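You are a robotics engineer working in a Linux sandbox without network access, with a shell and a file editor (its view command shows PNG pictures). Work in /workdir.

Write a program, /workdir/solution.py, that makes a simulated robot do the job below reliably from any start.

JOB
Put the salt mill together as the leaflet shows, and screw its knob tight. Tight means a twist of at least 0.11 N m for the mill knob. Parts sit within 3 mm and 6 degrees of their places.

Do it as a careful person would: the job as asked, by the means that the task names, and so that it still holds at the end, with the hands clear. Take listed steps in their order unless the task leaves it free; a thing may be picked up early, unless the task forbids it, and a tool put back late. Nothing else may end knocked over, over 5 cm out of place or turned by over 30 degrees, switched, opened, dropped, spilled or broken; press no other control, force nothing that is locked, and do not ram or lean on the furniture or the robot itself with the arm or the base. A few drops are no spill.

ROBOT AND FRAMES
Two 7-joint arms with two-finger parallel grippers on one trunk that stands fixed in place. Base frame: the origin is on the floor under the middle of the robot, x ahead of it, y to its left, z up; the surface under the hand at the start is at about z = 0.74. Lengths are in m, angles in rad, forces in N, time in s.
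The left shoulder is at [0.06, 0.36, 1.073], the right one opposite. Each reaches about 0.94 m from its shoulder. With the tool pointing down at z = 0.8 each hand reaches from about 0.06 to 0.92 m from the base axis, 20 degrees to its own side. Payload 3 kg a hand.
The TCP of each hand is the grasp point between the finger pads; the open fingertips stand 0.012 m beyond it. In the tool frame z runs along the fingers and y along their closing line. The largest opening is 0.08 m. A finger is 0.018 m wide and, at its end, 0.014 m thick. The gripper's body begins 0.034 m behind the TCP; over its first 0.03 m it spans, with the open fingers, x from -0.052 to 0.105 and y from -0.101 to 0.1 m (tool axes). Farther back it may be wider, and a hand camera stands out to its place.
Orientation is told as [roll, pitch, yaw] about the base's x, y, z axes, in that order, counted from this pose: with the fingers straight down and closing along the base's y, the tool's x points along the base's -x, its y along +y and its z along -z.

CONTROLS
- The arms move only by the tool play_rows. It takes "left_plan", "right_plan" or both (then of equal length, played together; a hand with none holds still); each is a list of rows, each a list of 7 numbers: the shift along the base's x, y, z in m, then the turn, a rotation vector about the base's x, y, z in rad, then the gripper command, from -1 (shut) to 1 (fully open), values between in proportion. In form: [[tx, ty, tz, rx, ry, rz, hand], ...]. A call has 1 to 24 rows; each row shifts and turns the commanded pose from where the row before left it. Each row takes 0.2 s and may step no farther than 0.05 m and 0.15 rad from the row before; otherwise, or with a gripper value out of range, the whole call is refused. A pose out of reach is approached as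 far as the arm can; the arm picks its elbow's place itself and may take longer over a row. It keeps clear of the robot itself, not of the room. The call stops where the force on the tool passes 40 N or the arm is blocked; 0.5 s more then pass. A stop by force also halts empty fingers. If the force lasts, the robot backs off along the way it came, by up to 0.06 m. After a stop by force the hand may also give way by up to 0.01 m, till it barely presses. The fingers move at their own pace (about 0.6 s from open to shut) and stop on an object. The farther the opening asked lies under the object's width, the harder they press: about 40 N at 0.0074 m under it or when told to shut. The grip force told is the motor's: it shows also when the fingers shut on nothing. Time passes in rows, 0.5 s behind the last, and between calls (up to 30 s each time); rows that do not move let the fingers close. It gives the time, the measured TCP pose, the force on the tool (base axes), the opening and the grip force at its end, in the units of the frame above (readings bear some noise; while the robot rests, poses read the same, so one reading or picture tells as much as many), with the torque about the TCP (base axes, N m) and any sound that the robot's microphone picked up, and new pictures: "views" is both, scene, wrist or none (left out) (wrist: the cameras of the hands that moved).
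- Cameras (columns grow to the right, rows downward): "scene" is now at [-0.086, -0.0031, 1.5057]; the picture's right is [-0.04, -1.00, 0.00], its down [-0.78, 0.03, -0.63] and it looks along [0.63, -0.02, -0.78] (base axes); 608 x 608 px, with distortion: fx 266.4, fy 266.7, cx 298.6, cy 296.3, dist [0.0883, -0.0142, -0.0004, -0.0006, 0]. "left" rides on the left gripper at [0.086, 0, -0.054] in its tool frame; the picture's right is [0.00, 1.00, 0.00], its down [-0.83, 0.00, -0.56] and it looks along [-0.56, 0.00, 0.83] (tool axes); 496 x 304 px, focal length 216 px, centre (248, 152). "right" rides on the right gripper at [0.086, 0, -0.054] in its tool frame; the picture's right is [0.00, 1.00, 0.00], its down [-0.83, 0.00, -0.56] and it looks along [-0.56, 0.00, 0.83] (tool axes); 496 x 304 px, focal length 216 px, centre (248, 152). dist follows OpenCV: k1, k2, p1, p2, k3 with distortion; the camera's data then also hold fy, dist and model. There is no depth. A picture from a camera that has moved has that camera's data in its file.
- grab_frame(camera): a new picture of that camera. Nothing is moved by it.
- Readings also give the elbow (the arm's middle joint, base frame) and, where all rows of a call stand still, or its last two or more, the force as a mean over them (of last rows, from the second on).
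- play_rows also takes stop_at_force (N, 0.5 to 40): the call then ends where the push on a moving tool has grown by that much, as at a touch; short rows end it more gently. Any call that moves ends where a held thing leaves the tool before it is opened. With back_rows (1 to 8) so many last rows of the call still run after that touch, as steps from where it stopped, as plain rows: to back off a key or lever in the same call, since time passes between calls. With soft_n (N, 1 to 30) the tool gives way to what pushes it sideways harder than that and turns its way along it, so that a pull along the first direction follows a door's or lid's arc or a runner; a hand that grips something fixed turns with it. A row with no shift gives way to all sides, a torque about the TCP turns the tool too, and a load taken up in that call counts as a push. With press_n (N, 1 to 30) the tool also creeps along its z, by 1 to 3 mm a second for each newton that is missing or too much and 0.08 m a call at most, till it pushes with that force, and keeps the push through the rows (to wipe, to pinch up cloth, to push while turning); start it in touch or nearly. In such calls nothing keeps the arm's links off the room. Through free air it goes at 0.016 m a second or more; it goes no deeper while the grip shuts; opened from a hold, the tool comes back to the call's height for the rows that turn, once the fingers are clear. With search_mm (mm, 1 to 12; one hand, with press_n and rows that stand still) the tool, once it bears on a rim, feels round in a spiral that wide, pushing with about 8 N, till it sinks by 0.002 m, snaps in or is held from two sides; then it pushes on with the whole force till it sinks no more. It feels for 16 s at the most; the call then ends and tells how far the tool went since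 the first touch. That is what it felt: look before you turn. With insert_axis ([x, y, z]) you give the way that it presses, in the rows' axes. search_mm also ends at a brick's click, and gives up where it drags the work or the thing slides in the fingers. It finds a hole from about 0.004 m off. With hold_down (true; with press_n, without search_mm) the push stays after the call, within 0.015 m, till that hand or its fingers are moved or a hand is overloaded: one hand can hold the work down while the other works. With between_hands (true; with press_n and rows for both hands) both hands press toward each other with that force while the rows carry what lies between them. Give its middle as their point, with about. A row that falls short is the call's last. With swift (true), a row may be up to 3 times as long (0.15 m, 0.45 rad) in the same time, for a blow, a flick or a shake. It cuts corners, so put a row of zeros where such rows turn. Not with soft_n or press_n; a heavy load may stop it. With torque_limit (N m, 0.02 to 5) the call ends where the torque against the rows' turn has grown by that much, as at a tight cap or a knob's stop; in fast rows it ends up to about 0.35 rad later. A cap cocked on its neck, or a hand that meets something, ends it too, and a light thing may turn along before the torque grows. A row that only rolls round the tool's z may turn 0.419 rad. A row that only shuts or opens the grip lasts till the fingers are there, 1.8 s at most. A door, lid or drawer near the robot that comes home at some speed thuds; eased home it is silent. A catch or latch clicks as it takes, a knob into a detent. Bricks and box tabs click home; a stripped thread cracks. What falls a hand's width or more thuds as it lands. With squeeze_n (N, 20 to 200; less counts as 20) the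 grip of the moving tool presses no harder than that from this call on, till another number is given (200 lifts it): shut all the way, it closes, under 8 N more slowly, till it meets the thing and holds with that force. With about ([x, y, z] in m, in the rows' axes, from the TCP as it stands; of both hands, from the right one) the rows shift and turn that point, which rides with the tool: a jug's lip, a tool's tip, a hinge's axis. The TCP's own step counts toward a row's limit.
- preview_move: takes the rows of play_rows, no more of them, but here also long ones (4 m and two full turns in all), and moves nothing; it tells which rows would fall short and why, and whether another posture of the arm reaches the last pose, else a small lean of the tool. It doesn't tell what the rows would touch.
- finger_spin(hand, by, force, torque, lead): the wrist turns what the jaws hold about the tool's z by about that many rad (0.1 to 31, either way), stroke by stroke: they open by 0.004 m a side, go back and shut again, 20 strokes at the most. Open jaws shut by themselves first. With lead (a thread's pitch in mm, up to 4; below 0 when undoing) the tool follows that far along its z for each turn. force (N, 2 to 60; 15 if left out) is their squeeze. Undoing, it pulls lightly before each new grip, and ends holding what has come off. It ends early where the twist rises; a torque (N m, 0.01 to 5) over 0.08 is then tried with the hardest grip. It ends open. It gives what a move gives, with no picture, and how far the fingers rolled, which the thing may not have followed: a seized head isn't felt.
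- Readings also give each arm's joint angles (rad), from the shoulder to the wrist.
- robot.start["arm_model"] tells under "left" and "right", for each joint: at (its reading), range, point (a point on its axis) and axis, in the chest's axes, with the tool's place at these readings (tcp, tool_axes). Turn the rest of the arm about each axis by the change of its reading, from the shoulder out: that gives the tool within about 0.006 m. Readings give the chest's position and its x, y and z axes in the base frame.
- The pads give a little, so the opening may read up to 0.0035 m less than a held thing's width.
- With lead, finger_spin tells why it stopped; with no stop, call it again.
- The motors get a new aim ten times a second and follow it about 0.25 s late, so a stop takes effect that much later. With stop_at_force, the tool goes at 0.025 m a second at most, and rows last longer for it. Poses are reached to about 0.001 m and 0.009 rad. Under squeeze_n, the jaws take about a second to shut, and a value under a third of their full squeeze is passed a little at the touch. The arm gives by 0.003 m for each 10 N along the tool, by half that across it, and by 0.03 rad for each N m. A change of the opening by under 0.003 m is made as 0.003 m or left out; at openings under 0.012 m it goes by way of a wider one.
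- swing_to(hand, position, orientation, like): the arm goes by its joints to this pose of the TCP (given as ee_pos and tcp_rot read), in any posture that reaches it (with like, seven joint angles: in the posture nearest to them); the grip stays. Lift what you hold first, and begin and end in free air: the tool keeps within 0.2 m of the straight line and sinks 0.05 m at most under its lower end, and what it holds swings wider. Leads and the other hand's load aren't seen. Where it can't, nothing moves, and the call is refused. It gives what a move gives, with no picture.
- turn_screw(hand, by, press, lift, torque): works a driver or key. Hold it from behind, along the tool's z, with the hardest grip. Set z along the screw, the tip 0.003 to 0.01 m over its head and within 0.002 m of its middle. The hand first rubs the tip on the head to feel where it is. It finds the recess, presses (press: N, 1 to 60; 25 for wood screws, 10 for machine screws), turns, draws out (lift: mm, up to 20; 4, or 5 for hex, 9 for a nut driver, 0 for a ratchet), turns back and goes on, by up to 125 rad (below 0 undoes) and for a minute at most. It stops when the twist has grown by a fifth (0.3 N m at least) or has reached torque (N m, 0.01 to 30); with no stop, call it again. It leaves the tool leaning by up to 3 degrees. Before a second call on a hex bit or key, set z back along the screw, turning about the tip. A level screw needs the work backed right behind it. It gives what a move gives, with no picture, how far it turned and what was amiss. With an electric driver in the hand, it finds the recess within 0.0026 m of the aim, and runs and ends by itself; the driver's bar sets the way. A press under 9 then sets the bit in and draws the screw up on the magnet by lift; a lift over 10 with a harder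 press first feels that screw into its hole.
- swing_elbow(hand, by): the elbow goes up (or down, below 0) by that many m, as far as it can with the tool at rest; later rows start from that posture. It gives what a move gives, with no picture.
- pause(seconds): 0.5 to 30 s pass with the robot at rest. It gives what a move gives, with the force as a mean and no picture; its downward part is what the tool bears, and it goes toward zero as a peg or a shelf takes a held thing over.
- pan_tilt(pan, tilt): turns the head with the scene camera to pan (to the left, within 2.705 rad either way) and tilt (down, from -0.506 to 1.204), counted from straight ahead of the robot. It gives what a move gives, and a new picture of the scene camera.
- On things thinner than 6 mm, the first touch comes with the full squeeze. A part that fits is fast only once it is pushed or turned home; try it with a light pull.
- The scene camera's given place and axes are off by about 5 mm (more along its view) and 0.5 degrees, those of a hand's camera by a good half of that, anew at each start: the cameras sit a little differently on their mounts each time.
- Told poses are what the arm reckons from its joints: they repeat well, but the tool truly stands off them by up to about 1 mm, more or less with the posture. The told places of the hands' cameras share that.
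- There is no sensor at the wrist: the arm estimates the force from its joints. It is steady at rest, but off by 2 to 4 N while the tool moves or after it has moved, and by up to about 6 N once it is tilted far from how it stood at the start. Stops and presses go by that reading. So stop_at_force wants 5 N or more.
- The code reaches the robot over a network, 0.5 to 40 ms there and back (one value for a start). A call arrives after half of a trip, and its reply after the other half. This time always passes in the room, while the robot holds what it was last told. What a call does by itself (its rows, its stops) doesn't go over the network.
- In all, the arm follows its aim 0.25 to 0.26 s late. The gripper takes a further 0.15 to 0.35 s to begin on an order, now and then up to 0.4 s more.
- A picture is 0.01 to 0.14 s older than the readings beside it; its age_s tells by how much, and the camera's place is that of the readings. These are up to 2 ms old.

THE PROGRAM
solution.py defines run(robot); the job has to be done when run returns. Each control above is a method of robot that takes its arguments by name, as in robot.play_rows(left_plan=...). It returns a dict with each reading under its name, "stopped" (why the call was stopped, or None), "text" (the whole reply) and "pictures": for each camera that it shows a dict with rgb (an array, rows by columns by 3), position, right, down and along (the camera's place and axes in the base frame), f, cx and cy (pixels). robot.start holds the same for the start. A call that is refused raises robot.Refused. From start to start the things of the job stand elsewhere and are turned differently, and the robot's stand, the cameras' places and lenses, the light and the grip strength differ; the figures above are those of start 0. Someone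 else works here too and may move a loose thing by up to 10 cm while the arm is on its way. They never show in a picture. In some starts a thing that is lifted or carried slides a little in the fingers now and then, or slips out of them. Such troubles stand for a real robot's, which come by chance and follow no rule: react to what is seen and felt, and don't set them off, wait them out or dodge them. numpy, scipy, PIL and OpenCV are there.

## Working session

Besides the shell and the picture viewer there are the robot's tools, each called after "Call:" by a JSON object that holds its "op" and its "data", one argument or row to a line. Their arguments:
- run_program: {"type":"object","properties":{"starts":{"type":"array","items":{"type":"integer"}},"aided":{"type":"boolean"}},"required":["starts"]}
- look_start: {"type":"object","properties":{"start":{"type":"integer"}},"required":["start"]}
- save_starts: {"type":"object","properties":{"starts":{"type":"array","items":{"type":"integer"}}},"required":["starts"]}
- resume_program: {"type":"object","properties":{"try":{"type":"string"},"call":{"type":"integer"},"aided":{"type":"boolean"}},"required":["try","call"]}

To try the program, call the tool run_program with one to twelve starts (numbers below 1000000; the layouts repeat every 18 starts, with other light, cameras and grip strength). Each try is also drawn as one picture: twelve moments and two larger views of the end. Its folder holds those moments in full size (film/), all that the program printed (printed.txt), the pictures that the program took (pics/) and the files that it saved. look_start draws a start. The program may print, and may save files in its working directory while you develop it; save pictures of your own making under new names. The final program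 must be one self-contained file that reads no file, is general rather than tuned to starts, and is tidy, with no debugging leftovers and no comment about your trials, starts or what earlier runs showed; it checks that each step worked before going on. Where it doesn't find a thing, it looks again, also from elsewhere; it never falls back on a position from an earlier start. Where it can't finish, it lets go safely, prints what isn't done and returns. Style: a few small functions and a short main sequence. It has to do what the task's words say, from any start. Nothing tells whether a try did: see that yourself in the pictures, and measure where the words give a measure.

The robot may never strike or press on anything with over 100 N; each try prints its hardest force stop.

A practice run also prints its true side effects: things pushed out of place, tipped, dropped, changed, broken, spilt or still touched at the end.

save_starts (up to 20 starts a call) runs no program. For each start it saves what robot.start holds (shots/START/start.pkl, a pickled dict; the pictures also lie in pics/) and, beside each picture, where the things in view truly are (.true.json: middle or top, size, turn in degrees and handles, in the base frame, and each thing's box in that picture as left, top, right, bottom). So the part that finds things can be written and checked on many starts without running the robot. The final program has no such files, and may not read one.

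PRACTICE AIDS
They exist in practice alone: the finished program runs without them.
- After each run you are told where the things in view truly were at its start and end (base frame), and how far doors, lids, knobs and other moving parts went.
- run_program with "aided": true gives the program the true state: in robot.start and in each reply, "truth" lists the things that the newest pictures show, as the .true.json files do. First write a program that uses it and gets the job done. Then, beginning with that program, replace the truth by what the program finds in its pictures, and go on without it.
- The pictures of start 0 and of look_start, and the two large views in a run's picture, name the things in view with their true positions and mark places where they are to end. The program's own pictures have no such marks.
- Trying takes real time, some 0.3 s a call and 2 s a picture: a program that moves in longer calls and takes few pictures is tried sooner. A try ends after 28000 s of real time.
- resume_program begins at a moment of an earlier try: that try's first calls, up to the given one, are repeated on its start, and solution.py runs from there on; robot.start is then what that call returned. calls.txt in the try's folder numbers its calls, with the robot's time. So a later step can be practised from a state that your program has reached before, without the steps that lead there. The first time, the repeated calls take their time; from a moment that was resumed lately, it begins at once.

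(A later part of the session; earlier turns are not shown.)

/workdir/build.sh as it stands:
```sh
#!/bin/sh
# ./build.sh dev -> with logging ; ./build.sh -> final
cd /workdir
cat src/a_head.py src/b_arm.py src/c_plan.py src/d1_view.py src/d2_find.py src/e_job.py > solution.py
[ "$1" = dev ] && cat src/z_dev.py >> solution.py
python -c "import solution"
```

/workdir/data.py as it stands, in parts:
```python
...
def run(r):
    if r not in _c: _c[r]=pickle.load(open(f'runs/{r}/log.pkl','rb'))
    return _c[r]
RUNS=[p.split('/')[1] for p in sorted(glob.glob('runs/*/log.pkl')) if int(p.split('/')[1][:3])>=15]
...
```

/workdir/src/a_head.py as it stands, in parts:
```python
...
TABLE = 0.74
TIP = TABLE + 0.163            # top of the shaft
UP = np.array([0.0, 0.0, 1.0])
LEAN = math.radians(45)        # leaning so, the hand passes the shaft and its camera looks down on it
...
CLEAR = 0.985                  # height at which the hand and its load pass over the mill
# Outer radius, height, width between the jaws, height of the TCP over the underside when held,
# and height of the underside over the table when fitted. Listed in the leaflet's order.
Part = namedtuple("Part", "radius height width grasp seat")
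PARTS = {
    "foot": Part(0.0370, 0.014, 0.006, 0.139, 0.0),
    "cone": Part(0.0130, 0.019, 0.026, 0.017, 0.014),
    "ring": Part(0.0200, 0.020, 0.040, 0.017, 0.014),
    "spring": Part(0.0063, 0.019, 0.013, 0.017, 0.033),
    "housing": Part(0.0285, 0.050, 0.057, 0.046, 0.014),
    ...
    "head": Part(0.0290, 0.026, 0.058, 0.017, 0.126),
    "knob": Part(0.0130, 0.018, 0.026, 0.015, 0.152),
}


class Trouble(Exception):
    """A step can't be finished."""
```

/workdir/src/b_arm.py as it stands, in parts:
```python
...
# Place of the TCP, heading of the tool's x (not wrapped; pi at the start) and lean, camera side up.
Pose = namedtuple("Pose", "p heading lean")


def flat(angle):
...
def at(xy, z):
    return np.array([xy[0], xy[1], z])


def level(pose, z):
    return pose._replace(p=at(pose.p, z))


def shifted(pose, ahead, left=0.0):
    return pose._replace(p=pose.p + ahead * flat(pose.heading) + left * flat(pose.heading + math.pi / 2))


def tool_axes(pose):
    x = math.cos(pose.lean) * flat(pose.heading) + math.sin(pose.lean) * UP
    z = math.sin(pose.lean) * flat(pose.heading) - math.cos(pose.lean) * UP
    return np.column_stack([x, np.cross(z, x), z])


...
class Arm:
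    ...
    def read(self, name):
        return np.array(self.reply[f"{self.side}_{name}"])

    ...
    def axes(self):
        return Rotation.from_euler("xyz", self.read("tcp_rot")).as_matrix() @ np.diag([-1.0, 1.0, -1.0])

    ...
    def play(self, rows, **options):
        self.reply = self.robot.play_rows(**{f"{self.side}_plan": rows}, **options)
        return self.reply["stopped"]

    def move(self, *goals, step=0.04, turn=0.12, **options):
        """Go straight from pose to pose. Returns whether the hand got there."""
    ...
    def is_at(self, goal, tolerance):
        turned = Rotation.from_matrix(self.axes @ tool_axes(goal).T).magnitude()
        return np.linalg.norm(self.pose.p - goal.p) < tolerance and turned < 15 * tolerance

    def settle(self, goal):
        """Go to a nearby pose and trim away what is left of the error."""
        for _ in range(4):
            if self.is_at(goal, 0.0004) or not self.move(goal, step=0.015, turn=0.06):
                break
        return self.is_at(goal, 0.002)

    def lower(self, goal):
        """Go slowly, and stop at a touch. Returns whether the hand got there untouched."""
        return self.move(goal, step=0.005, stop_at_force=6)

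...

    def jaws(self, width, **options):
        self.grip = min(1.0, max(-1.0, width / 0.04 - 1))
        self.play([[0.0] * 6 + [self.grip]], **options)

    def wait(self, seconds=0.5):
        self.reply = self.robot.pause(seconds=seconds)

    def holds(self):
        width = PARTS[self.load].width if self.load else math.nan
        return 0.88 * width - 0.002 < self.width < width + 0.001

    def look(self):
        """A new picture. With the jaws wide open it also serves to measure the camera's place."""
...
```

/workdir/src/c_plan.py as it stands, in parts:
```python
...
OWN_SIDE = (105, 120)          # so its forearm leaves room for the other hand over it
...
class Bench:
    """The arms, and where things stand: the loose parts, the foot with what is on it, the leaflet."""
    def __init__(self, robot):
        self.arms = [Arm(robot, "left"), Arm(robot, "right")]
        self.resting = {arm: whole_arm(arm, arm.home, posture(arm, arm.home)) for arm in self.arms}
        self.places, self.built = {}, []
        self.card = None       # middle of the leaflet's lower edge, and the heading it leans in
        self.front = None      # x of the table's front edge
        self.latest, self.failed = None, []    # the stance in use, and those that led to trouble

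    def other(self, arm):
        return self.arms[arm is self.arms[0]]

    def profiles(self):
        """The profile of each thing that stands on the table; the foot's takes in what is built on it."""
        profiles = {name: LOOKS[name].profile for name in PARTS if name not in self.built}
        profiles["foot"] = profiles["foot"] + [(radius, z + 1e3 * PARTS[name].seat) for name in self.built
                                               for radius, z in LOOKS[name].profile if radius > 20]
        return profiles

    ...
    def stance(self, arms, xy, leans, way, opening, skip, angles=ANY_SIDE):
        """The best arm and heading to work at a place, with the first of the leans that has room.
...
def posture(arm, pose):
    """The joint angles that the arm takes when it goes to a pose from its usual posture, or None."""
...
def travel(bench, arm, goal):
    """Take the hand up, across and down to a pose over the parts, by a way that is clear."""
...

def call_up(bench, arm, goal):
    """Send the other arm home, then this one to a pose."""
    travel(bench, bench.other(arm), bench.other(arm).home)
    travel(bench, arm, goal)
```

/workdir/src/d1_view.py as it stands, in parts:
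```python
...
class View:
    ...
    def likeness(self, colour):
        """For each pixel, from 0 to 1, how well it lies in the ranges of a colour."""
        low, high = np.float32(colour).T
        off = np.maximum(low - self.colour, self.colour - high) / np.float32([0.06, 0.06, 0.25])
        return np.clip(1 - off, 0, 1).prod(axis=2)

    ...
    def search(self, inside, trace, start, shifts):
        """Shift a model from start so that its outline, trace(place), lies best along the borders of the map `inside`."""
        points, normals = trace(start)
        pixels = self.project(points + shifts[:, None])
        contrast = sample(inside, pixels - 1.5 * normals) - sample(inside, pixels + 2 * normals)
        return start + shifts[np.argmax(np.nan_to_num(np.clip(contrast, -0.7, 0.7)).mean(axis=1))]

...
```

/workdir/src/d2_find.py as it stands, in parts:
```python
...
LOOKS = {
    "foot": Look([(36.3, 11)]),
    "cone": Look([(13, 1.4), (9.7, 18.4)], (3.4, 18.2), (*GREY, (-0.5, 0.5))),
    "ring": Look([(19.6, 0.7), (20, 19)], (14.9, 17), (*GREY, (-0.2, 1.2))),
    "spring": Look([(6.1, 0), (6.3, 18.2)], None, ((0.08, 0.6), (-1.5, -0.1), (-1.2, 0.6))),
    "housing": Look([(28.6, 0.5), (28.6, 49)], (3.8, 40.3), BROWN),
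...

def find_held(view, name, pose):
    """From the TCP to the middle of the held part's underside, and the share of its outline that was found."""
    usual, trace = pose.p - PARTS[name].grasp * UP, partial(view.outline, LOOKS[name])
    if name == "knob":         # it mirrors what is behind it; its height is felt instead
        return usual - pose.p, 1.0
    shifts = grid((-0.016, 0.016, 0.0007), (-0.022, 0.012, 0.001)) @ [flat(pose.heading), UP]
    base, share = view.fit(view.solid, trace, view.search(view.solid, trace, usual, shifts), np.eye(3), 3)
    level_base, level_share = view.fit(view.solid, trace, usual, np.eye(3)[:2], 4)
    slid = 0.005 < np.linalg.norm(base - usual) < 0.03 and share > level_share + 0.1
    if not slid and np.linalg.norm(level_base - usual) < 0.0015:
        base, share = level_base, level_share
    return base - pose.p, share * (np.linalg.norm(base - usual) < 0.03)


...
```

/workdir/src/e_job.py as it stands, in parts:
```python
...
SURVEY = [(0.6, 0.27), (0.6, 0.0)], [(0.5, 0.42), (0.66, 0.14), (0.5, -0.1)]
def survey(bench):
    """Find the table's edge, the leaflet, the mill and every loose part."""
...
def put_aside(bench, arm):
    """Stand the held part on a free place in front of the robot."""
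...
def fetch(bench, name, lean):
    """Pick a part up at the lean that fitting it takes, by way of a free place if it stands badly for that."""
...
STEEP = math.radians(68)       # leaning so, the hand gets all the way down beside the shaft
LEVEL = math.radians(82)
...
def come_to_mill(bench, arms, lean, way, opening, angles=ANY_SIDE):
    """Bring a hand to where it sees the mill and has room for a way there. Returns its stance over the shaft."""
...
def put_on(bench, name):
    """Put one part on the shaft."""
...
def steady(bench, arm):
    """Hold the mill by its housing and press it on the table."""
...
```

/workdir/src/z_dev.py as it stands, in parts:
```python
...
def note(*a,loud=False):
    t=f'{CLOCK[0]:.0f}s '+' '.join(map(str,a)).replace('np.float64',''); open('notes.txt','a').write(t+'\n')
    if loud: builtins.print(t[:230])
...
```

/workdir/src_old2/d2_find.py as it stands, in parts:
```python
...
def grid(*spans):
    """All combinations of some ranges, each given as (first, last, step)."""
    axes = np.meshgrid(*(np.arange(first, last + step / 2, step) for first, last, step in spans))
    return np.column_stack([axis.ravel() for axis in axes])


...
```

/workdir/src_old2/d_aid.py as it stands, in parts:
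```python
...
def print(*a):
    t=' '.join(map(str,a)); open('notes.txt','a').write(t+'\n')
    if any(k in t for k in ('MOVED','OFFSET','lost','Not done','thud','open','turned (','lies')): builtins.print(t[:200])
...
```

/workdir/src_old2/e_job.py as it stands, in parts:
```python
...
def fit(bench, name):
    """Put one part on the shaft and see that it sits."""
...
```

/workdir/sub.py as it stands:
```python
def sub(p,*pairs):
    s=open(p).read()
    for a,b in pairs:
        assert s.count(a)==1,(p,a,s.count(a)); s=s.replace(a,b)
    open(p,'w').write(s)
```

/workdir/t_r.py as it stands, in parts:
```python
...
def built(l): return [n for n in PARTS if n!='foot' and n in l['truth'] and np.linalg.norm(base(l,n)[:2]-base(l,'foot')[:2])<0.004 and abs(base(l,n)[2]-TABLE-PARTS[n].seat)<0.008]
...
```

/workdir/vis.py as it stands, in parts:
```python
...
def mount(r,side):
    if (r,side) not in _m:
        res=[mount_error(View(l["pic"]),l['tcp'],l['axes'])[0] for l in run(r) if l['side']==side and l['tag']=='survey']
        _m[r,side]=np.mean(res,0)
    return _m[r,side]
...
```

```bash
cd /workdir && cat src/e_job.py; cat src/z_dev.py
```

```text
# ---------------------------------------------------------------- looking

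# Where the hands look down from, as (x, y towards the arm's own side); the second round only if something is missed.
SURVEY = [(0.6, 0.27), (0.6, 0.0)], [(0.5, 0.42), (0.66, 0.14), (0.5, -0.1)]


def survey(bench):
    """Find the table's edge, the leaflet, the mill and every loose part."""
    views, profiles = [], bench.profiles()
    for spots in SURVEY:
        for arm, (x, y) in itertools.product(bench.arms, spots):
            call_up(bench, arm, Pose(np.array([x, y * arm.sign - 0.09, 1.1]), math.pi + arm.sign * math.pi / 2, 0.6))
            arm.jaws(0.08)
            views.append(arm.look())
        bench.card, bench.front = find_card(views), find_front(views)
        table = grid((bench.front, 1.0, 0.0025), (-0.68, 0.55, 0.0025))
        found = find_parts(views, profiles, dict.fromkeys(profiles, table))
        bench.places.update({name: sighting.xy for name, sighting in found.items()})
        missing = [name for name in profiles if name not in found] + ["leaflet"] * (bench.card is None)
        if not missing:
            return
    raise Trouble(f"not seen standing on the table: {', '.join(missing)}")


def sight(bench, arm, name):
    """Find a part anew, and note where those near it are now. Returns how far it is from where it was believed."""
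    view, believed = arm.look(), bench.places[name]
    profiles = {other: profile for other, profile in bench.profiles().items() if other != arm.load}
    found = find_parts([view], profiles, {other: around(bench.places[other], 0.12, 0.002) for other in profiles})
    exact = refine(view, profiles[name], found[name].xy) if name in found else None
    clear = {other: sighting.xy for other, sighting in found.items() if sighting.score > 0.8}
    if exact is None and name not in clear:
        raise Trouble(f"the {name} isn't where it was")
    bench.places.update(clear | ({} if exact is None else {name: exact}))
    return math.dist(bench.places[name], believed)


# ---------------------------------------------------------------- picking up and putting down

def opening(name):
    return min(0.08, PARTS[name].width + 0.026)


def approach(bench, name, leans):
    """Bring a hand close over a loose part that is seen to stand still. Returns the stance to grasp it."""
    part = PARTS[name]
    low, hover = TABLE + part.grasp, TABLE + max(part.height, part.grasp + 0.02) + 0.025
    for _ in range(4):
        arm, pose = bench.stance(bench.arms, bench.places[name], leans, [(0, CLEAR, 0), (0, low, 0)], opening(name), [name])
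        call_up(bench, arm, pose)
        arm.jaws(opening(name))
        for z in (CLEAR, hover, hover):
            arm.move(pose._replace(p=at(bench.places[name], z)))
            moved = sight(bench, arm, name)
            grasp = pose._replace(p=at(bench.places[name], low))
            way = bench.follow(arm, [level(grasp, z), grasp], arm.read("joint angles"), opening(name), [name])
            if moved > 0.015 or way.gap < 0.002:
                break
            if z == hover and moved < 0.004 and arm.settle(level(grasp, hover)):
                return Stance(arm, grasp)
    raise Trouble(f"the {name} can't be got at")


def pick(bench, name, leans):
    """Lift a loose part. Returns the arm that holds it."""
    arm, grasp = approach(bench, name, leans)
    if not (arm.lower(grasp) and arm.settle(grasp)):
        raise Trouble(f"the fingers meet something on the way down to the {name}")
    arm.jaws(0, squeeze_n=25)
    arm.wait()
    arm.load = name
    if arm.holds():
        arm.rise()
    if not arm.holds():
        raise Trouble(f"the {name} isn't in the jaws")
    return arm


def let_go(arm):
    arm.jaws(arm.width + 0.016)
    arm.load = None
    arm.rise()


def put_aside(bench, arm):
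    """Stand the held part on a free place in front of the robot."""
    name = arm.load
    place, low = bench.free_place(name), TABLE + PARTS[name].grasp
    _, pose = bench.stance([arm], place, [arm.pose.lean], [(0, CLEAR, 0), (0, low, 0)], opening(name), [name])
    travel(bench, arm, pose)
    arm.move(level(pose, low + 0.035))
    arm.lower(level(pose, low - 0.0005))
    if not arm.holds():
        raise Trouble(f"the {name} slipped out")
    let_go(arm)
    bench.places[name] = place


def fetch(bench, name, lean):
    """Pick a part up at the lean that fitting it takes, by way of a free place if it stands badly for that."""
    arm = pick(bench, name, [lean, LEAN, 0.4, 0.0])
    if abs(arm.pose.lean - lean) > 0.05:
        put_aside(bench, arm)
        arm = pick(bench, name, [lean])
    return arm


# ---------------------------------------------------------------- the steps of the job

STEEP = math.radians(68)       # leaning so, the hand gets all the way down beside the shaft
LEVEL = math.radians(82)
BACK = 0.125                   # from so far back the hand's camera sees the whole mill


def make_room(bench):
    """Bring the foot to where both hands can work round it."""
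    if bench.room(bench.places["foot"], "foot") < 0.10:
        put_aside(bench, pick(bench, "foot", [0.0, 0.35, LEAN]))


def come_to_mill(bench, arms, lean, way, opening, angles=ANY_SIDE):
    """Bring a hand to where it sees the mill and has room for a way there. Returns its stance over the shaft."""
    for _ in range(3):
        skip = ["foot"] + [arm.load for arm in bench.arms]
        arm, pose = bench.stance(arms, bench.places["foot"], [lean], [(-BACK, CLEAR, 0), *way], opening, skip, angles)
        call_up(bench, arm, pose)
        if sight(bench, arm, "foot") < 0.015:
            return Stance(arm, pose._replace(p=at(bench.places["foot"], CLEAR)))
    raise Trouble("the mill doesn't stand still")


def lookouts(name, pose):
    """Poses from which a hand sees the shaft's tip past the part that it holds."""
    if name == "knob":
        return [Pose(at(pose.p, TIP + 0.05), pose.heading + turn, 0.0) for turn in (0.7, -0.7, -0.2, 0.3)]
    over = level(pose, TIP + 0.018 + PARTS[name].grasp)
    return [shifted(over, *shift) for shift in ((-0.045, 0.06), (-0.045, -0.06), (-0.07, -0.04), (-0.07, 0.04))]


def aim(bench, arm, pose):
    """Look at the held part and at the shaft's tip from both sides.
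    Returns the pose that sets the part's underside on the middle of the tip."""
    tips, offsets = [], []
    for lookout in lookouts(arm.load, pose):
        if not arm.move(lookout) or not arm.holds():
            raise Trouble(f"the {arm.load} slipped out or met something")
        view = arm.look()
        tips += [tip for tip in [find_tip(view, bench.places["foot"])] if tip is not None]
        offsets += [offset for offset, share in [find_held(view, arm.load, arm.pose)] if share > 0.25]
        pairs = [pair for pair in itertools.combinations(tips, 2) if math.dist(*pair) < 0.002]
        if pairs and offsets:
            bench.places["foot"] = np.mean(pairs[0], axis=0)
            return pose._replace(p=at(bench.places["foot"], TIP) - offsets[-1])
    raise Trouble(f"the shaft's tip or the {arm.load} in the jaws isn't made out")


def thread(bench, arm, pose, depth):
    """Lower the held part over the shaft till its underside is depth below the tip, or as far as the hand can go."""
    for nudge in (0.0, 0.0, 0.0012, -0.0012):
        on_tip = shifted(aim(bench, arm, pose), nudge)
        low = max(LOWEST, on_tip.p[2] - depth)
        arm.move(level(on_tip, on_tip.p[2] + 0.018))
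        arm.settle(level(on_tip, on_tip.p[2] + 0.006))
        arm.lower(level(on_tip, max(LOWEST, low - 0.002)))
        if arm.pose.p[2] < low + 0.0025 or (not arm.holds() and arm.pose.p[2] < on_tip.p[2] - 0.005):
            return
        arm.move(level(on_tip, on_tip.p[2] + 0.018), step=0.02)
    raise Trouble(f"the {arm.load} doesn't go on the shaft")


def eye_height(name):
    return TABLE + PARTS[name].seat + PARTS[name].height + 0.085


def put_on(bench, name):
    """Put one part on the shaft."""
    part, arm = PARTS[name], fetch(bench, name, LEAN)
    low = max(LOWEST, TABLE + part.seat + part.grasp)
    way = [(-BACK, eye_height(name), 0), (0, TIP + part.grasp, 0), (0, low, 0)]
    thread(bench, arm, come_to_mill(bench, [arm], LEAN, way, opening(name)).pose, TIP - TABLE - part.seat)
    let_go(arm)
    del bench.places[name]
    bench.built.append(name)


def check_seat(bench, name):
    """See that a part has gone down the shaft to its seat."""
    arm, pose = bench.latest
    if bench.failed and bench.failed[-1] is bench.latest:
        arm, pose = come_to_mill(bench, bench.arms, LEAN, [(-BACK, eye_height(name), 0)], 0.08)
    pose = shifted(pose._replace(p=at(bench.places["foot"], CLEAR)), -BACK)
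    arm.move(pose, level(pose, eye_height(name)))
    over = find_seat(arm.look(), name, bench.places["foot"])
    if over is None or over > 0.007:
        raise Trouble(f"the {name} isn't seen on its seat")


def centre_cone(bench):
    """Feel that the cone is down on the square, turning it till it is, and leave it in the middle of its play."""
    over, on = TABLE + 0.047, TABLE + 0.04
    way = [(0, CLEAR, 0), (0, on, 0), (0, on, 0.3)]
    arm, pose = come_to_mill(bench, bench.arms, STEEP, way, 0.04)
    arm.jaws(0.04)
    arm.move(pose, level(pose, over + 0.03))
    for _ in range(8):
        arm.settle(level(pose, over))
        arm.jaws(0.013, squeeze_n=20)
        if arm.width < 0.015:
            break
        arm.move(level(pose, over)._replace(heading=pose.heading + 0.3), turn=0.05)
        arm.jaws(0.035)
    else:
        raise Trouble("the cone doesn't go down on its square")
    arm.jaws(0.035)
    arm.settle(level(pose, on))
    arm.jaws(0, squeeze_n=20)
    if not 0.016 < arm.width < 0.028:
        raise Trouble("the cone isn't felt on the shaft")
    arm.move(level(pose, on)._replace(heading=pose.heading + 0.3), turn=0.05)
    arm.settle(level(pose, on)._replace(heading=pose.heading + 0.18))
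    let_go(arm)


def steady(bench, arm):
    """Hold the mill by its housing and press it on the table."""
    z = TABLE + 0.06
    arm.jaws(0.08)
    _, pose = come_to_mill(bench, [arm], LEVEL, [(-0.09, z, 0), (0, z, 0)], 0.08, OWN_SIDE)
    grip = shifted(level(pose, z), -0.002)
    if not (arm.move(shifted(grip, -0.09), shifted(grip, -0.04)) and arm.lower(grip)):
        raise Trouble("the fingers meet something on the way to the housing")
    arm.jaws(0, squeeze_n=40)
    arm.wait()
    if abs(arm.width - PARTS["housing"].width) > 0.004:
        raise Trouble("the housing isn't in the jaws")
    arm.play([[0.0] * 6 + [arm.grip]] * 10, press_n=15, insert_axis=[0, 0, -1], hold_down=True)


def set_knob(bench):
    """With the mill held by one hand, set the knob on the end of the shaft with the other."""
    arm = fetch(bench, "knob", 0.0)
    steady(bench, bench.other(arm))
    way = [(0, CLEAR, 0), (0, TIP, -1.0), (0, TIP, 1.0)]
    _, pose = bench.stance([arm], bench.places["foot"], [0.0], way, 0.04, ["foot", "knob"])
    travel(bench, arm, pose)
    thread(bench, arm, pose, 0.005)
    return arm


def screw_knob(bench):
    """Set the knob on, spin it down till the twist is well over the one asked for, and snug it."""
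    arm = set_knob(bench)
    rolled = 0.0
    for _ in range(8):
        arm.reply = arm.robot.finger_spin(hand=arm.side, by=31, force=15, torque=0.2, lead=1)
        arm.load = None
        rolled += abs(arm.reply["fingers rolled"])
        if arm.width < PARTS["knob"].width:
            raise Trouble("the knob has left the shaft")
        if "twist" in arm.reply["text"] and rolled > 5.5 * 2 * math.pi:
            break
    else:
        raise Trouble("the knob doesn't get tight")
    arm.jaws(0, squeeze_n=30)
    arm.move(arm.pose._replace(heading=arm.pose.heading - 0.3), turn=0.05)
    let_go(arm)


# ---------------------------------------------------------------- the job

def withdraw(bench):
    """Free both hands: let go of the mill, put down what is carried, and go home."""
    arms = sorted(bench.arms, key=lambda arm: arm.pose.lean)
    for arm in arms:
        if arm.pose.lean > STEEP + 0.1 and arm.pose.p[2] < TIP:
            arm.move(level(arm.pose, arm.pose.p[2] + 0.005))
            arm.jaws(0.08)
            arm.move(shifted(arm.pose, -0.09))
        elif not arm.holds():
            arm.load = None
            arm.jaws(max(arm.width + 0.016, 0.045))
        arm.rise()
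    for arm in arms:
        travel(bench, arm, arm.home._replace(lean=arm.pose.lean if arm.load else 0.0))
    for arm in bench.arms:
        if arm.load:
            put_aside(bench, arm)


def persist(robot, bench, step):
    """Do a step; after trouble free the hands, look over the table and try it afresh. Returns the last trouble."""
    for attempt in range(5):
        try:
            if attempt:
                withdraw(bench)
                survey(bench)
            return step(bench)
        except (Trouble, robot.Refused) as trouble:
            reason = trouble
            bench.failed += [bench.latest] * (bench.latest is not None)
    return reason


def run(robot):
    bench = Bench(robot)
    steps = {"find the parts": survey, "make room round the foot": make_room}
    for name in list(PARTS)[1:-1]:
        steps[f"put on the {name}"] = partial(put_on, name=name)
        steps[f"see that the {name} sits"] = centre_cone if name == "cone" else partial(check_seat, name=name)
    steps["screw the knob tight"] = screw_knob
    for index, step in enumerate(steps.values()):
        reason = persist(robot, bench, step)
        if reason:
            print(f"Stopped, as {reason}. Not done: {'; '.join(list(steps)[index:])}.")
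            break
    try:
        withdraw(bench)
    except (Trouble, robot.Refused) as trouble:
        print(f"The hands aren't home, as {trouble}.")


# ---- development only
import pickle, builtins, time, traceback
NAMES={'mill foot':'foot','grinding cone':'cone','grinding ring':'ring','mill spring':'spring','mill housing':'housing','clear barrel':'barrel','barrel plate':'plate','mill head':'head','mill knob':'knob','salt mill leaflet':'card'}
TRUTH={}; LOG=[]; STACK=[]; CLOCK=[0]
def note(*a,loud=False):
    t=f'{CLOCK[0]:.0f}s '+' '.join(map(str,a)).replace('np.float64',''); open('notes.txt','a').write(t+'\n')
    if loud: builtins.print(t[:230])
class Spy:
    def __init__(s,r): s.r=r; s.start=r.start; s.Refused=r.Refused; s.arm={}
    def __getattr__(s,k):
        def call(**kw):
            o=getattr(s.r,k)(**kw); CLOCK[0]=o.get('clock',CLOCK[0]); seen=[]
            for x in o.get('truth') or []:
                if x['name'] in NAMES: TRUTH[NAMES[x['name']]]=x; seen.append(NAMES[x['name']])
            ex=[l for l in o['text'].split('\n') if 'out of reach' in l or not l.startswith(('left','right','chest','head p','clock','stops so'))]
            if k=='grab_frame':
                a=s.arm[kw['camera']]
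                LOG.append(dict(tag=STACK[-1][0] if STACK else '',name=a.load or next((x[1] for x in STACK[::-1] if x[1]),''),side=a.side,pic=o['pictures'][a.side],truth=dict(TRUTH),seen=seen,tcp=a.pose.p,axes=a.axes,width=a.width,heading=a.pose.heading,lean=a.pose.lean,clock=CLOCK[0],mounts=a.mounts))
            elif ex: note('   ',k,[e[:190] for e in ex],loud=any(w in ' '.join(ex) for w in ('thud','left the','crack','blocked','short','limit')) and k!='finger_spin')
            return o
        return call
def _fmt(v):
    if isinstance(v,Pose): return f'({v.p.round(4)} h{math.degrees(v.heading):.0f} l{math.degrees(v.lean):.0f})'
    if isinstance(v,Arm): return f'{v.side} {_fmt(v.pose)} w{v.width:.4f}'
    if isinstance(v,np.ndarray): return str(v.round(4))
    if isinstance(v,dict): return '{'+', '.join(f'{k}:{_fmt(x)}' for k,x in v.items())+'}'
    if isinstance(v,tuple): return '('+', '.join(map(_fmt,v))+')'
    if isinstance(v,(float,np.floating)): return f'{v:.4f}'
    return str(v)
def _wrap(name):
    f=globals()[name]
    def g(*a,**k):
        n=k.get('name') or next((x for x in a if isinstance(x,str)),''); arm=next((x for x in a if isinstance(x,Arm)),None)
        push=not name.startswith(('find','refine'))
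        if push: STACK.append((name,n))
        try:
            r=f(*a,**k); t=TRUTH.get(n or (arm and arm.load) or 'foot')
            if name!='find_parts' or len(a[0])>1: note(' '*len(STACK),f'[{len(LOG)-1}]',name,n,'->',_fmt(r),_fmt(arm) if arm else '',f"| {t['centre'][:2]} z{t['foot_top_z'][0]} t{t['tilt']} y{t['yaw']}" if t else '')
            if name=='centre_cone' and 'cone' in TRUTH: note('cone off square',(TRUTH['cone']['yaw']-TRUTH['foot']['yaw']+45)%90-45,'z',TRUTH['cone']['foot_top_z'][0],loud=True)
            if name=='find_held' and np.linalg.norm(r[0]+PARTS[n].grasp*UP)>0.002: note(f'[{len(LOG)-1}] SLID?',n,_fmt(r),loud=True)
            if name=='sight' and r>0.012: note('MOVED',n,round(r,3),loud=True)
            return r
        except Exception as e:
            if not getattr(e,'told',0): e.told=1; note(f'[{len(LOG)-1}] TROUBLE in',[s for s in STACK],repr(e),loud=True)
            raise
        finally:
            if push: STACK.pop()
    globals()[name]=g
for _n in 'survey sight approach pick put_aside come_to_mill aim thread put_on check_seat centre_cone steady set_knob screw_knob withdraw find_parts find_tip find_held find_seat find_card find_front'.split(): _wrap(_n)
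_run=run; _Bench=Bench
def Bench(robot):
    b=_Bench(robot); robot.arm.update({a.side:a for a in b.arms}); return b
def run(robot):
    try: _run(Spy(robot))
    except Exception: builtins.print(traceback.format_exc())
    finally: pickle.dump(LOG,open('log.pkl','wb')); builtins.print('end',len(LOG),'pictures',{n:t['foot_top_z'][0] for n,t in TRUTH.items() if n in('cone','spring')})
```

```bash
cd /workdir; cat vis.py data.py vlog.py; ls runs
```

```text
import os
exec(''.join(open('/workdir/src/'+f).read() for f in ['a_head.py','b_arm.py','c_plan.py','d1_view.py']+(['d2_find.py'] if os.path.exists('/workdir/src/d2_find.py') else [])))
from data import *
_m={}
def mount(r,side):
    if (r,side) not in _m:
        res=[mount_error(View(l["pic"]),l['tcp'],l['axes'])[0] for l in run(r) if l['side']==side and l['tag']=='survey']
        _m[r,side]=np.mean(res,0)
    return _m[r,side]
def view(l):
    if "v" not in l:
        v=l["v"]=View(l["pic"]); v.position+=(np.median(l["mounts"],0) if "mounts" in l else mount(l["run"],l["side"]))@v.axes
    return l['v']
def base(l,n):
    t=l['truth'][n]; return np.array([*t['centre'][:2],t['foot_top_z'][0]])
def crop(v,rgb,c,half,sc,pts=(),gain=1.0):
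    M=np.array([[-sc,0,half*sc+c[0]*sc],[0,-sc,half*sc+c[1]*sc]])
    im=cv2.warpAffine(rgb,M,(int(2*half*sc),)*2,flags=cv2.INTER_CUBIC)
    im=np.clip(255*(im/255.*gain)**0.8,0,255).astype(np.uint8)
    for P,col in pts:
        for p in np.atleast_2d(P): cv2.circle(im,tuple(np.round((M[:,:2]@p+M[:,2])*16).astype(int)),12,col,-1,cv2.LINE_AA,4)
    return im
import pickle,glob,numpy as np,cv2,re
_c={}
def run(r):
    if r not in _c: _c[r]=pickle.load(open(f'runs/{r}/log.pkl','rb'))
    return _c[r]
RUNS=[p.split('/')[1] for p in sorted(glob.glob('runs/*/log.pkl')) if int(p.split('/')[1][:3])>=15]
def entries(tag=None,name=None,runs=None):
    for r in runs or RUNS:
        for i,l in enumerate(run(r)):
            if (tag is None or l['tag'] in ([tag] if isinstance(tag,str) else tag)) and (name is None or l['name'] in ([name] if isinstance(name,str) else name)):
                l['id']=f"{r[:3]}_{r.split('start')[1]}:{i}"; l['run']=r
                yield l
def tile(name,ims,cols,labels=None):
    H=max(i.shape[0] for i in ims);W=max(i.shape[1] for i in ims); out=[]
    for k,i in enumerate(ims):
        if i.ndim==2: i=cv2.cvtColor(i,cv2.COLOR_GRAY2RGB)
        i=cv2.copyMakeBorder(np.ascontiguousarray(i),0,H-i.shape[0]+2,0,W-i.shape[1]+2,0)
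        if labels: cv2.putText(i,str(labels[k]),(2,11),0,0.4,(255,255,0),1)
        out.append(i)
    while len(out)%cols: out.append(np.zeros_like(out[0]))
    cv2.imwrite(name,np.vstack([np.hstack(out[i:i+cols]) for i in range(0,len(out),cols)])[...,::-1])
import pickle,sys,cv2,numpy as np
L=pickle.load(open(sys.argv[1],'rb')); out=sys.argv[2]; cols=int(sys.argv[3]); sc=float(sys.argv[4]); idx=[int(a) for a in sys.argv[5:]]
ims=[]
for i in idx:
    l=L[i]; im=np.ascontiguousarray(l['pic']['rgb'][::-1,::-1,::-1]) if l['side']!='scene' else np.ascontiguousarray(l['pic']['rgb'][...,::-1])
    im=cv2.resize(im,None,fx=sc,fy=sc,interpolation=cv2.INTER_CUBIC)
    cv2.putText(im,f"{i} {l['tag']}",(3,14),0,0.5,(0,255,255),1); ims.append(im)
H=max(i.shape[0] for i in ims);W=max(i.shape[1] for i in ims)
ims=[cv2.copyMakeBorder(i,0,H-i.shape[0],0,W-i.shape[1],0) for i in ims]
while len(ims)%cols: ims.append(np.zeros_like(ims[0]))
cv2.imwrite(out,np.vstack([np.hstack(ims[i:i+cols]) for i in range(0,len(ims),cols)]))
002_start0
003_start10
004_start10
005_start10
006_start10
007_start10
008_start10
009_start10
010_start10
011_start10
012_start10
013_start2
013_start9
014_start12
014_start2
014_start3
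014_start6
014_start7
014_start8
015_start17
015_start3
016_start0
016_start1
016_start4
016_start5
017_start11
017_start12
017_start13
017_start6
017_start7
017_start8
018_start0
019_start10
019_start13
019_start2
019_start3
019_start8
019_start9
020_start8
021_start13
022_start13
023_start8
024_start13
025_start13
025_start14
025_start15
025_start16
025_start17
025_start8
026_start13
027_start16
028_start17
029_start15
030_start15
```

```bash
cd /workdir && cp -r src src_v1 && grep -h -A3 "finger_spin" runs/025_start13/notes.txt | head -20; grep -c . runs/025_start13/calls.txt; python - <<'E'
from data import *
for r in RUNS:
    L=run(r); t=L[-1]['truth']
    if 'head' in t and t['head']['centre'][2]>0.85:
        print(r,(1e3*(np.array(t['head']['centre'][:2])-t['foot']['centre'][:2])).round(1), t['head']['tilt'])
E
```

```text
569s     finger_spin ['fingers rolled: 20.595', 'strokes: 7']
630s     finger_spin ['fingers rolled: 15.708', 'strokes: 6']
655s     finger_spin ['fingers rolled: 2.182', 'strokes: 3', 'stopped: the twist at the wrist rose to the torque asked for']
660s   [58] screw_knob  -> None  | [0.362, 0.121] z0.74 t0 y81.0
666s [58] TROUBLE in [('withdraw', '')] Trouble('the left hand has no clear way')
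413
018_start0 [0. 0.] 0
019_start10 [1. 0.] 0
019_start13 [0. 1.] 0
019_start2 [0. 0.] 0
019_start3 [0. 1.] 0
019_start8 [ 0. -1.] 0
019_start9 [ 0. -1.] 0Traceback (most recent call last):
  File "<stdin>", line 3, in <module>
IndexError: list index out of range
```

```bash
cd /workdir && for r in 025_start13 025_start15 025_start16 025_start17 025_start14 025_start8; do echo == $r; grep -n -B1 -A2 "left the" runs/$r/notes.txt | cut -c1-260 | head -12; done; ls runs/025_start16
```

```text
== 025_start13
== 025_start15
== 025_start16
59-271s     [25] approach housing -> (right ([ 0.8089 -0.2341  0.8316] h309 l45) w0.0799, ([ 0.809  -0.2346  0.786 ] h309 l45))  | [0.809, -0.235] z0.74 t0 y71.0
60:281s     play_rows ['stopped in row 4 (right hand): the held thing left the tool; the commanded pose is now the measured one']
61-281s [25] TROUBLE in [('put_on', 'housing'), ('pick', 'housing')] Trouble("the housing isn't in the jaws")
62-292s   [25] withdraw  -> None  | [0.462, 0.03] z0.74 t0 y60.0
== 025_start17
24-104s    [11] come_to_mill  -> (right ([0.39   0.1197 0.9853] h285 l68) w0.0410, ([ 0.421  -0.0035  0.985 ] h285 l68))  | [0.421, -0.002] z0.74 t0 y-60.0
25:118s     play_rows ['stopped in row 6 (right hand): the held thing left the tool; the commanded pose is now the measured one']
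26-121s     play_rows ['stopped in row 1 (right hand): the force on the tool passed its limit at 40 N (the readings are from after the stop); the commanded pose is now the measured one']
27-124s   [11] centre_cone  -> None  | [0.421, -0.002] z0.74 t0 y-60.0
--
61-227s     [25] approach housing -> (right ([ 0.6576 -0.3477  0.8309] h271 l45) w0.0800, ([ 0.6574 -0.3477  0.786 ] h271 l45))  | [0.657, -0.348] z0.74 t0 y-140.0
62:236s     play_rows ['stopped in row 4 (right hand): the held thing left the tool; the commanded pose is now the measured one']
63-236s [25] TROUBLE in [('put_on', 'housing'), ('pick', 'housing')] Trouble("the housing isn't in the jaws")
64-244s   [25] withdraw  -> None  | [0.421, -0.002] z0.74 t0 y-60.0
== 025_start14
154-566s      [68] aim  -> ([0.5448 0.1172 0.918 ] h168 l0) left ([0.544  0.1123 0.9533] h128 l0) w0.0224 | [0.544, 0.111] z0.928 t0 y151.0
155:569s     play_rows ['stopped in row 1 (left hand): the held thing left the tool; the commanded pose is now the measured one']
156-570s     play_rows ["stopped in row 2 (left hand): the force on the tool changed by as much as was asked; the commanded pose now lies on the row's line, as far along as the tool got"]
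157-571s [68] TROUBLE in [('screw_knob', ''), ('set_knob', ''), ('thread', '')] Trouble("the knob doesn't go on the shaft")
== 025_start8
44-199s     [19] approach spring -> (left ([0.6681 0.187  0.8018] h224 l45) w0.0389, ([0.668 0.187 0.757] h224 l45))  | [0.668, 0.188] z0.74 t0 y59.0
45:208s     play_rows ['stopped in row 5 (left hand): the held thing left the tool; the commanded pose is now the measured one']
46-208s [19] TROUBLE in [('put_on', 'spring'), ('pick', 'spring')] Trouble("the spring isn't in the jaws")
47-216s   [19] withdraw  -> None  | [0.4, 0.061] z0.74 t0 y-136.0
calls.txt
film.png
log.pkl
notes.txt
printed.txt
solution.py
```

```bash
cd /workdir && python - <<'E'
from sub import sub
sub('src/a_head.py',('"knob": Part(0.0130, 0.018, 0.026, 0.015, 0.152),\n}\n','"knob": Part(0.0130, 0.018, 0.026, 0.017, 0.158),\n}\nTHREAD = 0.006                 # screwing takes the knob so much farther down\n'),
 ('and height of the underside over the table when fitted.','and height of the underside over the table when put on.'))
sub('src/b_arm.py',('''    def jaws(self, width''','''    def swing(self, goal, joints):
        """Go to a pose by the joints."""
        angles = Rotation.from_matrix(tool_axes(goal) @ UPRIGHT).as_euler("xyz")
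        self.reply = self.robot.swing_to(hand=self.side, position=goal.p.tolist(), orientation=angles.tolist(),
                                         like=joints.tolist())
        self.heading = goal.heading

    def jaws(self, width'''),
 ('.as_matrix() @ np.diag([-1.0, 1.0, -1.0])','.as_matrix() @ UPRIGHT'),
 ('''Pose = namedtuple("Pose", "p heading lean")
''','''Pose = namedtuple("Pose", "p heading lean")
UPRIGHT = np.diag([-1.0, 1.0, -1.0])       # the tool's axes where roll, pitch and yaw read zero
'''))
sub('src/c_plan.py',('''        self.places, self.built = {}, []
''','''        self.places, self.built = {}, []
        self.current = None    # the part that has been taken up and is not yet seen to sit
'''),
('''def call_up(bench, arm, goal):
    """Send the other arm home, then this one to a pose."""
    travel(bench, bench.other(arm), bench.other(arm).home)
''','''def go_home(bench, arm):
    """Take a hand out of the way; by its joints if it has no straight way or the arm has wound itself up."""
    home = arm.home._replace(lean=arm.pose.lean if arm.load else 0.0)
    usual = posture(arm, home)
    try:
        travel(bench, arm, home)
    except Trouble:
        arm.move(level(arm.pose, 1.15))
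    if not arm.is_at(home, 0.01) or np.abs(arm.read("joint angles") - usual).max() > 1.0:
        arm.swing(home, usual)


def call_up(bench, arm, goal):
    """Send the other arm home, then this one to a pose."""
    go_home(bench, bench.other(arm))
'''))
sub('src/d2_find.py',('''    if name == "knob":         # it mirrors what is behind it; its height is felt instead
        return usual - pose.p, 1.0
''',''),
('slid = 0.005 <','slid = 0.003 <'),
('''def find_held(''','''def find_knob(view, near):
    """A point on the line of sight to the middle of the knob's underside, or None."""
    steel, trace = view.likeness(LOOKS["knob"].colour), partial(view.outline, LOOKS["knob"])
    base = view.search(steel, trace, near, grid((-0.01, 0.01, 0.0007), (-0.01, 0.01, 0.0007), (0, 0, 1)))
    base, share = view.fit(steel, trace, base, np.eye(3)[:2], 3)
    return base if share > 0.3 else None


def crossing(lines):
    """The point nearest to some lines, each through two points, and by how much they miss it."""
    across = [np.eye(3) - np.outer(b - a, b - a) / ((b - a) @ (b - a)) for a, b in lines]
    point = np.linalg.solve(sum(across), sum(m @ a for m, (a, _) in zip(across, lines)))
    return point, max(np.linalg.norm(m @ (point - a)) for m, (a, _) in zip(across, lines))


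def find_held('''))
s=open('src/e_job.py').read()
a=s.index('def steady(')
s=s[:a]+'''def steady(bench):
    """Hold the mill by its housing and press it on the table. Returns the arm that does."""
    z = TABLE + 0.06
    arm, pose = come_to_mill(bench, bench.arms, LEVEL, [(-0.09, z, 0), (0, z, 0)], 0.08, OWN_SIDE)
    grip = shifted(level(pose, z), -0.002)
    arm.jaws(0.08)
    if not (arm.move(shifted(grip, -0.09), shifted(grip, -0.04)) and arm.lower(grip)):
        raise Trouble("the fingers meet something on the way to the housing")
    arm.jaws(0, squeeze_n=40)
    arm.wait()
    if abs(arm.width - PARTS["housing"].width) > 0.004:
        raise Trouble("the housing isn't in the jaws")
    arm.play([[0.0] * 6 + [arm.grip]] * 10, press_n=15, insert_axis=[0, 0, -1], hold_down=True)
    return arm


def locate_knob(bench, arm, pose):
    """The middle of the knob's underside, from two looks that agree."""
    near, lines = at(bench.places["foot"], TABLE + PARTS["knob"].seat - THREAD / 2), []
    for turn in (0.8, -0.8, -0.3, 0.3):
        arm.move(Pose(near + 0.05 * UP, pose.heading + turn, 0.0))
        view = arm.look()
        lines += [(view.position, point) for point in [find_knob(view, near)] if point is not None]
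        for point, miss in map(crossing, itertools.combinations(lines, 2)):
            if miss < 0.001 and math.dist(point, near) < 0.01:
                return point
    raise Trouble("the knob isn't seen on the shaft")


def screw_knob(bench):
    """With the mill held by one hand, spin the knob down with the other, well past the twist asked for."""
    arm = bench.other(steady(bench))
    way = [(0, CLEAR, 0), (0, TIP, -1.0), (0, TIP, 1.0)]
    _, pose = bench.stance([arm], bench.places["foot"], [0.0], way, 0.05, ["foot"])
    travel(bench, arm, pose)
    arm.jaws(0.05)
    grip = pose._replace(p=locate_knob(bench, arm, pose) + 0.016 * UP)
    if not (arm.settle(level(grip, grip.p[2] + 0.025)) and arm.lower(grip) and arm.settle(grip)):
        raise Trouble("the fingers meet something on the way down to the knob")
    for _ in range(8):
        arm.reply = arm.robot.finger_spin(hand=arm.side, by=31, force=15, torque=0.2, lead=1)
        if "twist" in (arm.reply["stopped"] or ""):
            break
    else:
        raise Trouble("the knob doesn't get tight")
    arm.jaws(0, squeeze_n=30)
    arm.move(arm.pose._replace(heading=arm.pose.heading - 0.3), turn=0.05)
    arm.jaws(0.05)
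    arm.move(level(arm.pose, TIP + 0.04))
    if locate_knob(bench, arm, pose)[2] > TABLE + PARTS["knob"].seat - THREAD / 2:
        raise Trouble("the knob isn't all the way down")


def fit_part(bench, name):
    """Put a part on, unless it is there already, and make sure of it."""
    if name not in bench.built:
        put_on(bench, name)
    {"cone": centre_cone, "knob": screw_knob}.get(name, partial(check_seat, name=name))(bench)
    bench.current = None


# ---------------------------------------------------------------- the job

def withdraw(bench):
    """Free both hands, the upper one first: let go of the mill, go home, and put down what is carried."""
    for arm in sorted(bench.arms, key=lambda arm: arm.pose.lean):
        if arm.pose.lean > STEEP + 0.1 and arm.pose.p[2] < TIP:
            arm.move(level(arm.pose, arm.pose.p[2] + 0.005))
            arm.jaws(0.08)
            arm.move(shifted(arm.pose, -0.09))
        elif not arm.holds():
            arm.load = None
            arm.jaws(max(arm.width + 0.016, 0.045))
        go_home(bench, arm)
    for arm in bench.arms:
        if arm.load:
            put_aside(bench, arm)


def persist(robot, bench, step):
    """Do a step; after trouble free the hands, look over the table and try it afresh. Returns the last trouble."""
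    for attempt in range(6):
        try:
            if attempt:
                withdraw(bench)
            if attempt and step not in (survey, withdraw):
                survey(bench)
            return step(bench)
        except (Trouble, robot.Refused) as trouble:
            reason = trouble
            bench.failed += [bench.latest] * (bench.latest is not None)
    return reason


def run(robot):
    bench = Bench(robot)
    steps = {"find the parts": survey, "make room round the foot": make_room}
    steps |= {f"fit the {name}": partial(fit_part, name=name) for name in PARTS if name != "foot"}
    for index, step in enumerate(steps.values()):
        if reason := persist(robot, bench, step):
            print(f"Stopped, as {reason}. Not done: {'; '.join(list(steps)[index:])}.")
            break
    if reason := persist(robot, bench, withdraw):
        print(f"The hands aren't clear, as {reason}.")
'''
open('src/e_job.py','w').write(s)
sub('src/e_job.py',
('''    if name == "knob":
        return [Pose(at(pose.p, TIP + 0.05), pose.heading + turn, 0.0) for turn in (0.7, -0.7, -0.2, 0.3)]
''',''),
('''def lookouts(name, pose):
    """Poses from which a hand sees the shaft's tip past the part that it holds."""
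    over = level(pose, TIP + 0.018 + PARTS[name].grasp)
    return [shifted(over, *shift) for shift in ((-0.045, 0.06), (-0.045, -0.06), (-0.07, -0.04), (-0.07, 0.04))]


''',''),
('''    tips, offsets = [], []
    for lookout in lookouts(arm.load, pose):
        if not arm.move(lookout) or not arm.holds():''','''    over, tips, offsets = level(pose, TIP + 0.018 + PARTS[arm.load].grasp), [], []
    for shift in ((-0.045, 0.06), (-0.045, -0.06), (-0.07, -0.04), (-0.07, 0.04)):
        if not arm.move(shifted(over, *shift)) or not arm.holds():'''),
('''        if arm.pose.p[2] < low + 0.0025 or (not arm.holds() and arm.pose.p[2] < on_tip.p[2] - 0.005):''',
'''        if arm.pose.p[2] < low + min(0.01, depth / 2) or not arm.holds():'''),
('''    part, arm = PARTS[name], fetch(bench, name, LEAN)
''','''    bench.current = name
    part, arm = PARTS[name], fetch(bench, name, LEAN)
'''),
('over, on = TABLE + 0.047, TABLE + 0.04\n','over, on = TABLE + 0.048, TABLE + 0.037\n'),
('''    arm.jaws(0.04)
    arm.move(pose, level(pose, over + 0.03))''','''    pose = shifted(pose, -0.003)
    arm.jaws(0.04)
    arm.move(pose, level(pose, over + 0.03))'''),
('''    views, profiles = [], bench.profiles()
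    for spots in SURVEY:''','''    bench.built = [name for name in bench.built if name != bench.current]
    views, profiles = [], bench.profiles()
    for spots in SURVEY:'''),
('''    raise Trouble(f"not seen standing on the table: {', '.join(missing)}")''',
'''    if missing != [bench.current]:
        raise Trouble(f"not seen on the table: {', '.join(missing)}")
    bench.mount(bench.current)             # so it may be on the shaft, which its step goes on to check'''),
('''    del bench.places[name]
    bench.built.append(name)
''','''    bench.mount(name)
'''),
)
sub('src/c_plan.py',('''    def profiles(self):''','''    def mount(self, name):
        """Note that a part is on the shaft."""
        self.places.pop(name, None)
        self.built.append(name)

    def profiles(self):'''))
sub('src/z_dev.py',("steady set_knob screw_knob withdraw","steady locate_knob find_knob screw_knob withdraw"),
 ("            elif ex: note(","            elif k=='swing_to': note('SWING',kw['hand'],np.round(kw['position'],2),np.round(o[kw['hand']+'_joint angles'],2),np.round(kw['like'],2),ex,loud=True)\n            elif ex: note("))
E
sed -n '/^def centre_cone/,/^def steady/p' src/e_job.py; ./build.sh dev; grep -n "finger_spin" -A12 runs/025_start13/calls.txt | tail -20
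```

```text
def centre_cone(bench):
    """Feel that the cone is down on the square, turning it till it is, and leave it in the middle of its play."""
    over, on = TABLE + 0.048, TABLE + 0.037
    way = [(0, CLEAR, 0), (0, on, 0), (0, on, 0.3)]
    arm, pose = come_to_mill(bench, bench.arms, STEEP, way, 0.04)
    pose = shifted(pose, -0.003)
    arm.jaws(0.04)
    arm.move(pose, level(pose, over + 0.03))
    for _ in range(8):
        arm.settle(level(pose, over))
        arm.jaws(0.013, squeeze_n=20)
        if arm.width < 0.015:
            break
        arm.move(level(pose, over)._replace(heading=pose.heading + 0.3), turn=0.05)
        arm.jaws(0.035)
    else:
        raise Trouble("the cone doesn't go down on its square")
    arm.jaws(0.035)
    arm.settle(level(pose, on))
    arm.jaws(0, squeeze_n=20)
    if not 0.016 < arm.width < 0.028:
        raise Trouble("the cone isn't felt on the shaft")
    arm.move(level(pose, on)._replace(heading=pose.heading + 0.3), turn=0.05)
    arm.settle(level(pose, on)._replace(heading=pose.heading + 0.18))
    let_go(arm)


def steady(bench):
402:402 568.9 s finger_spin
403:403 630.2 s finger_spin
404:404 654.6 s finger_spin
405-405 655.7 s play_rows
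406-406 657.4 s play_rows
407-407 658.5 s play_rows
408-408 659.6 s play_rows
409-409 660.7 s play_rows
410-410 661.4 s play_rows
411-411 662.9 s play_rows
412-412 664.0 s play_rows
413-413 665.9 s play_rows
```

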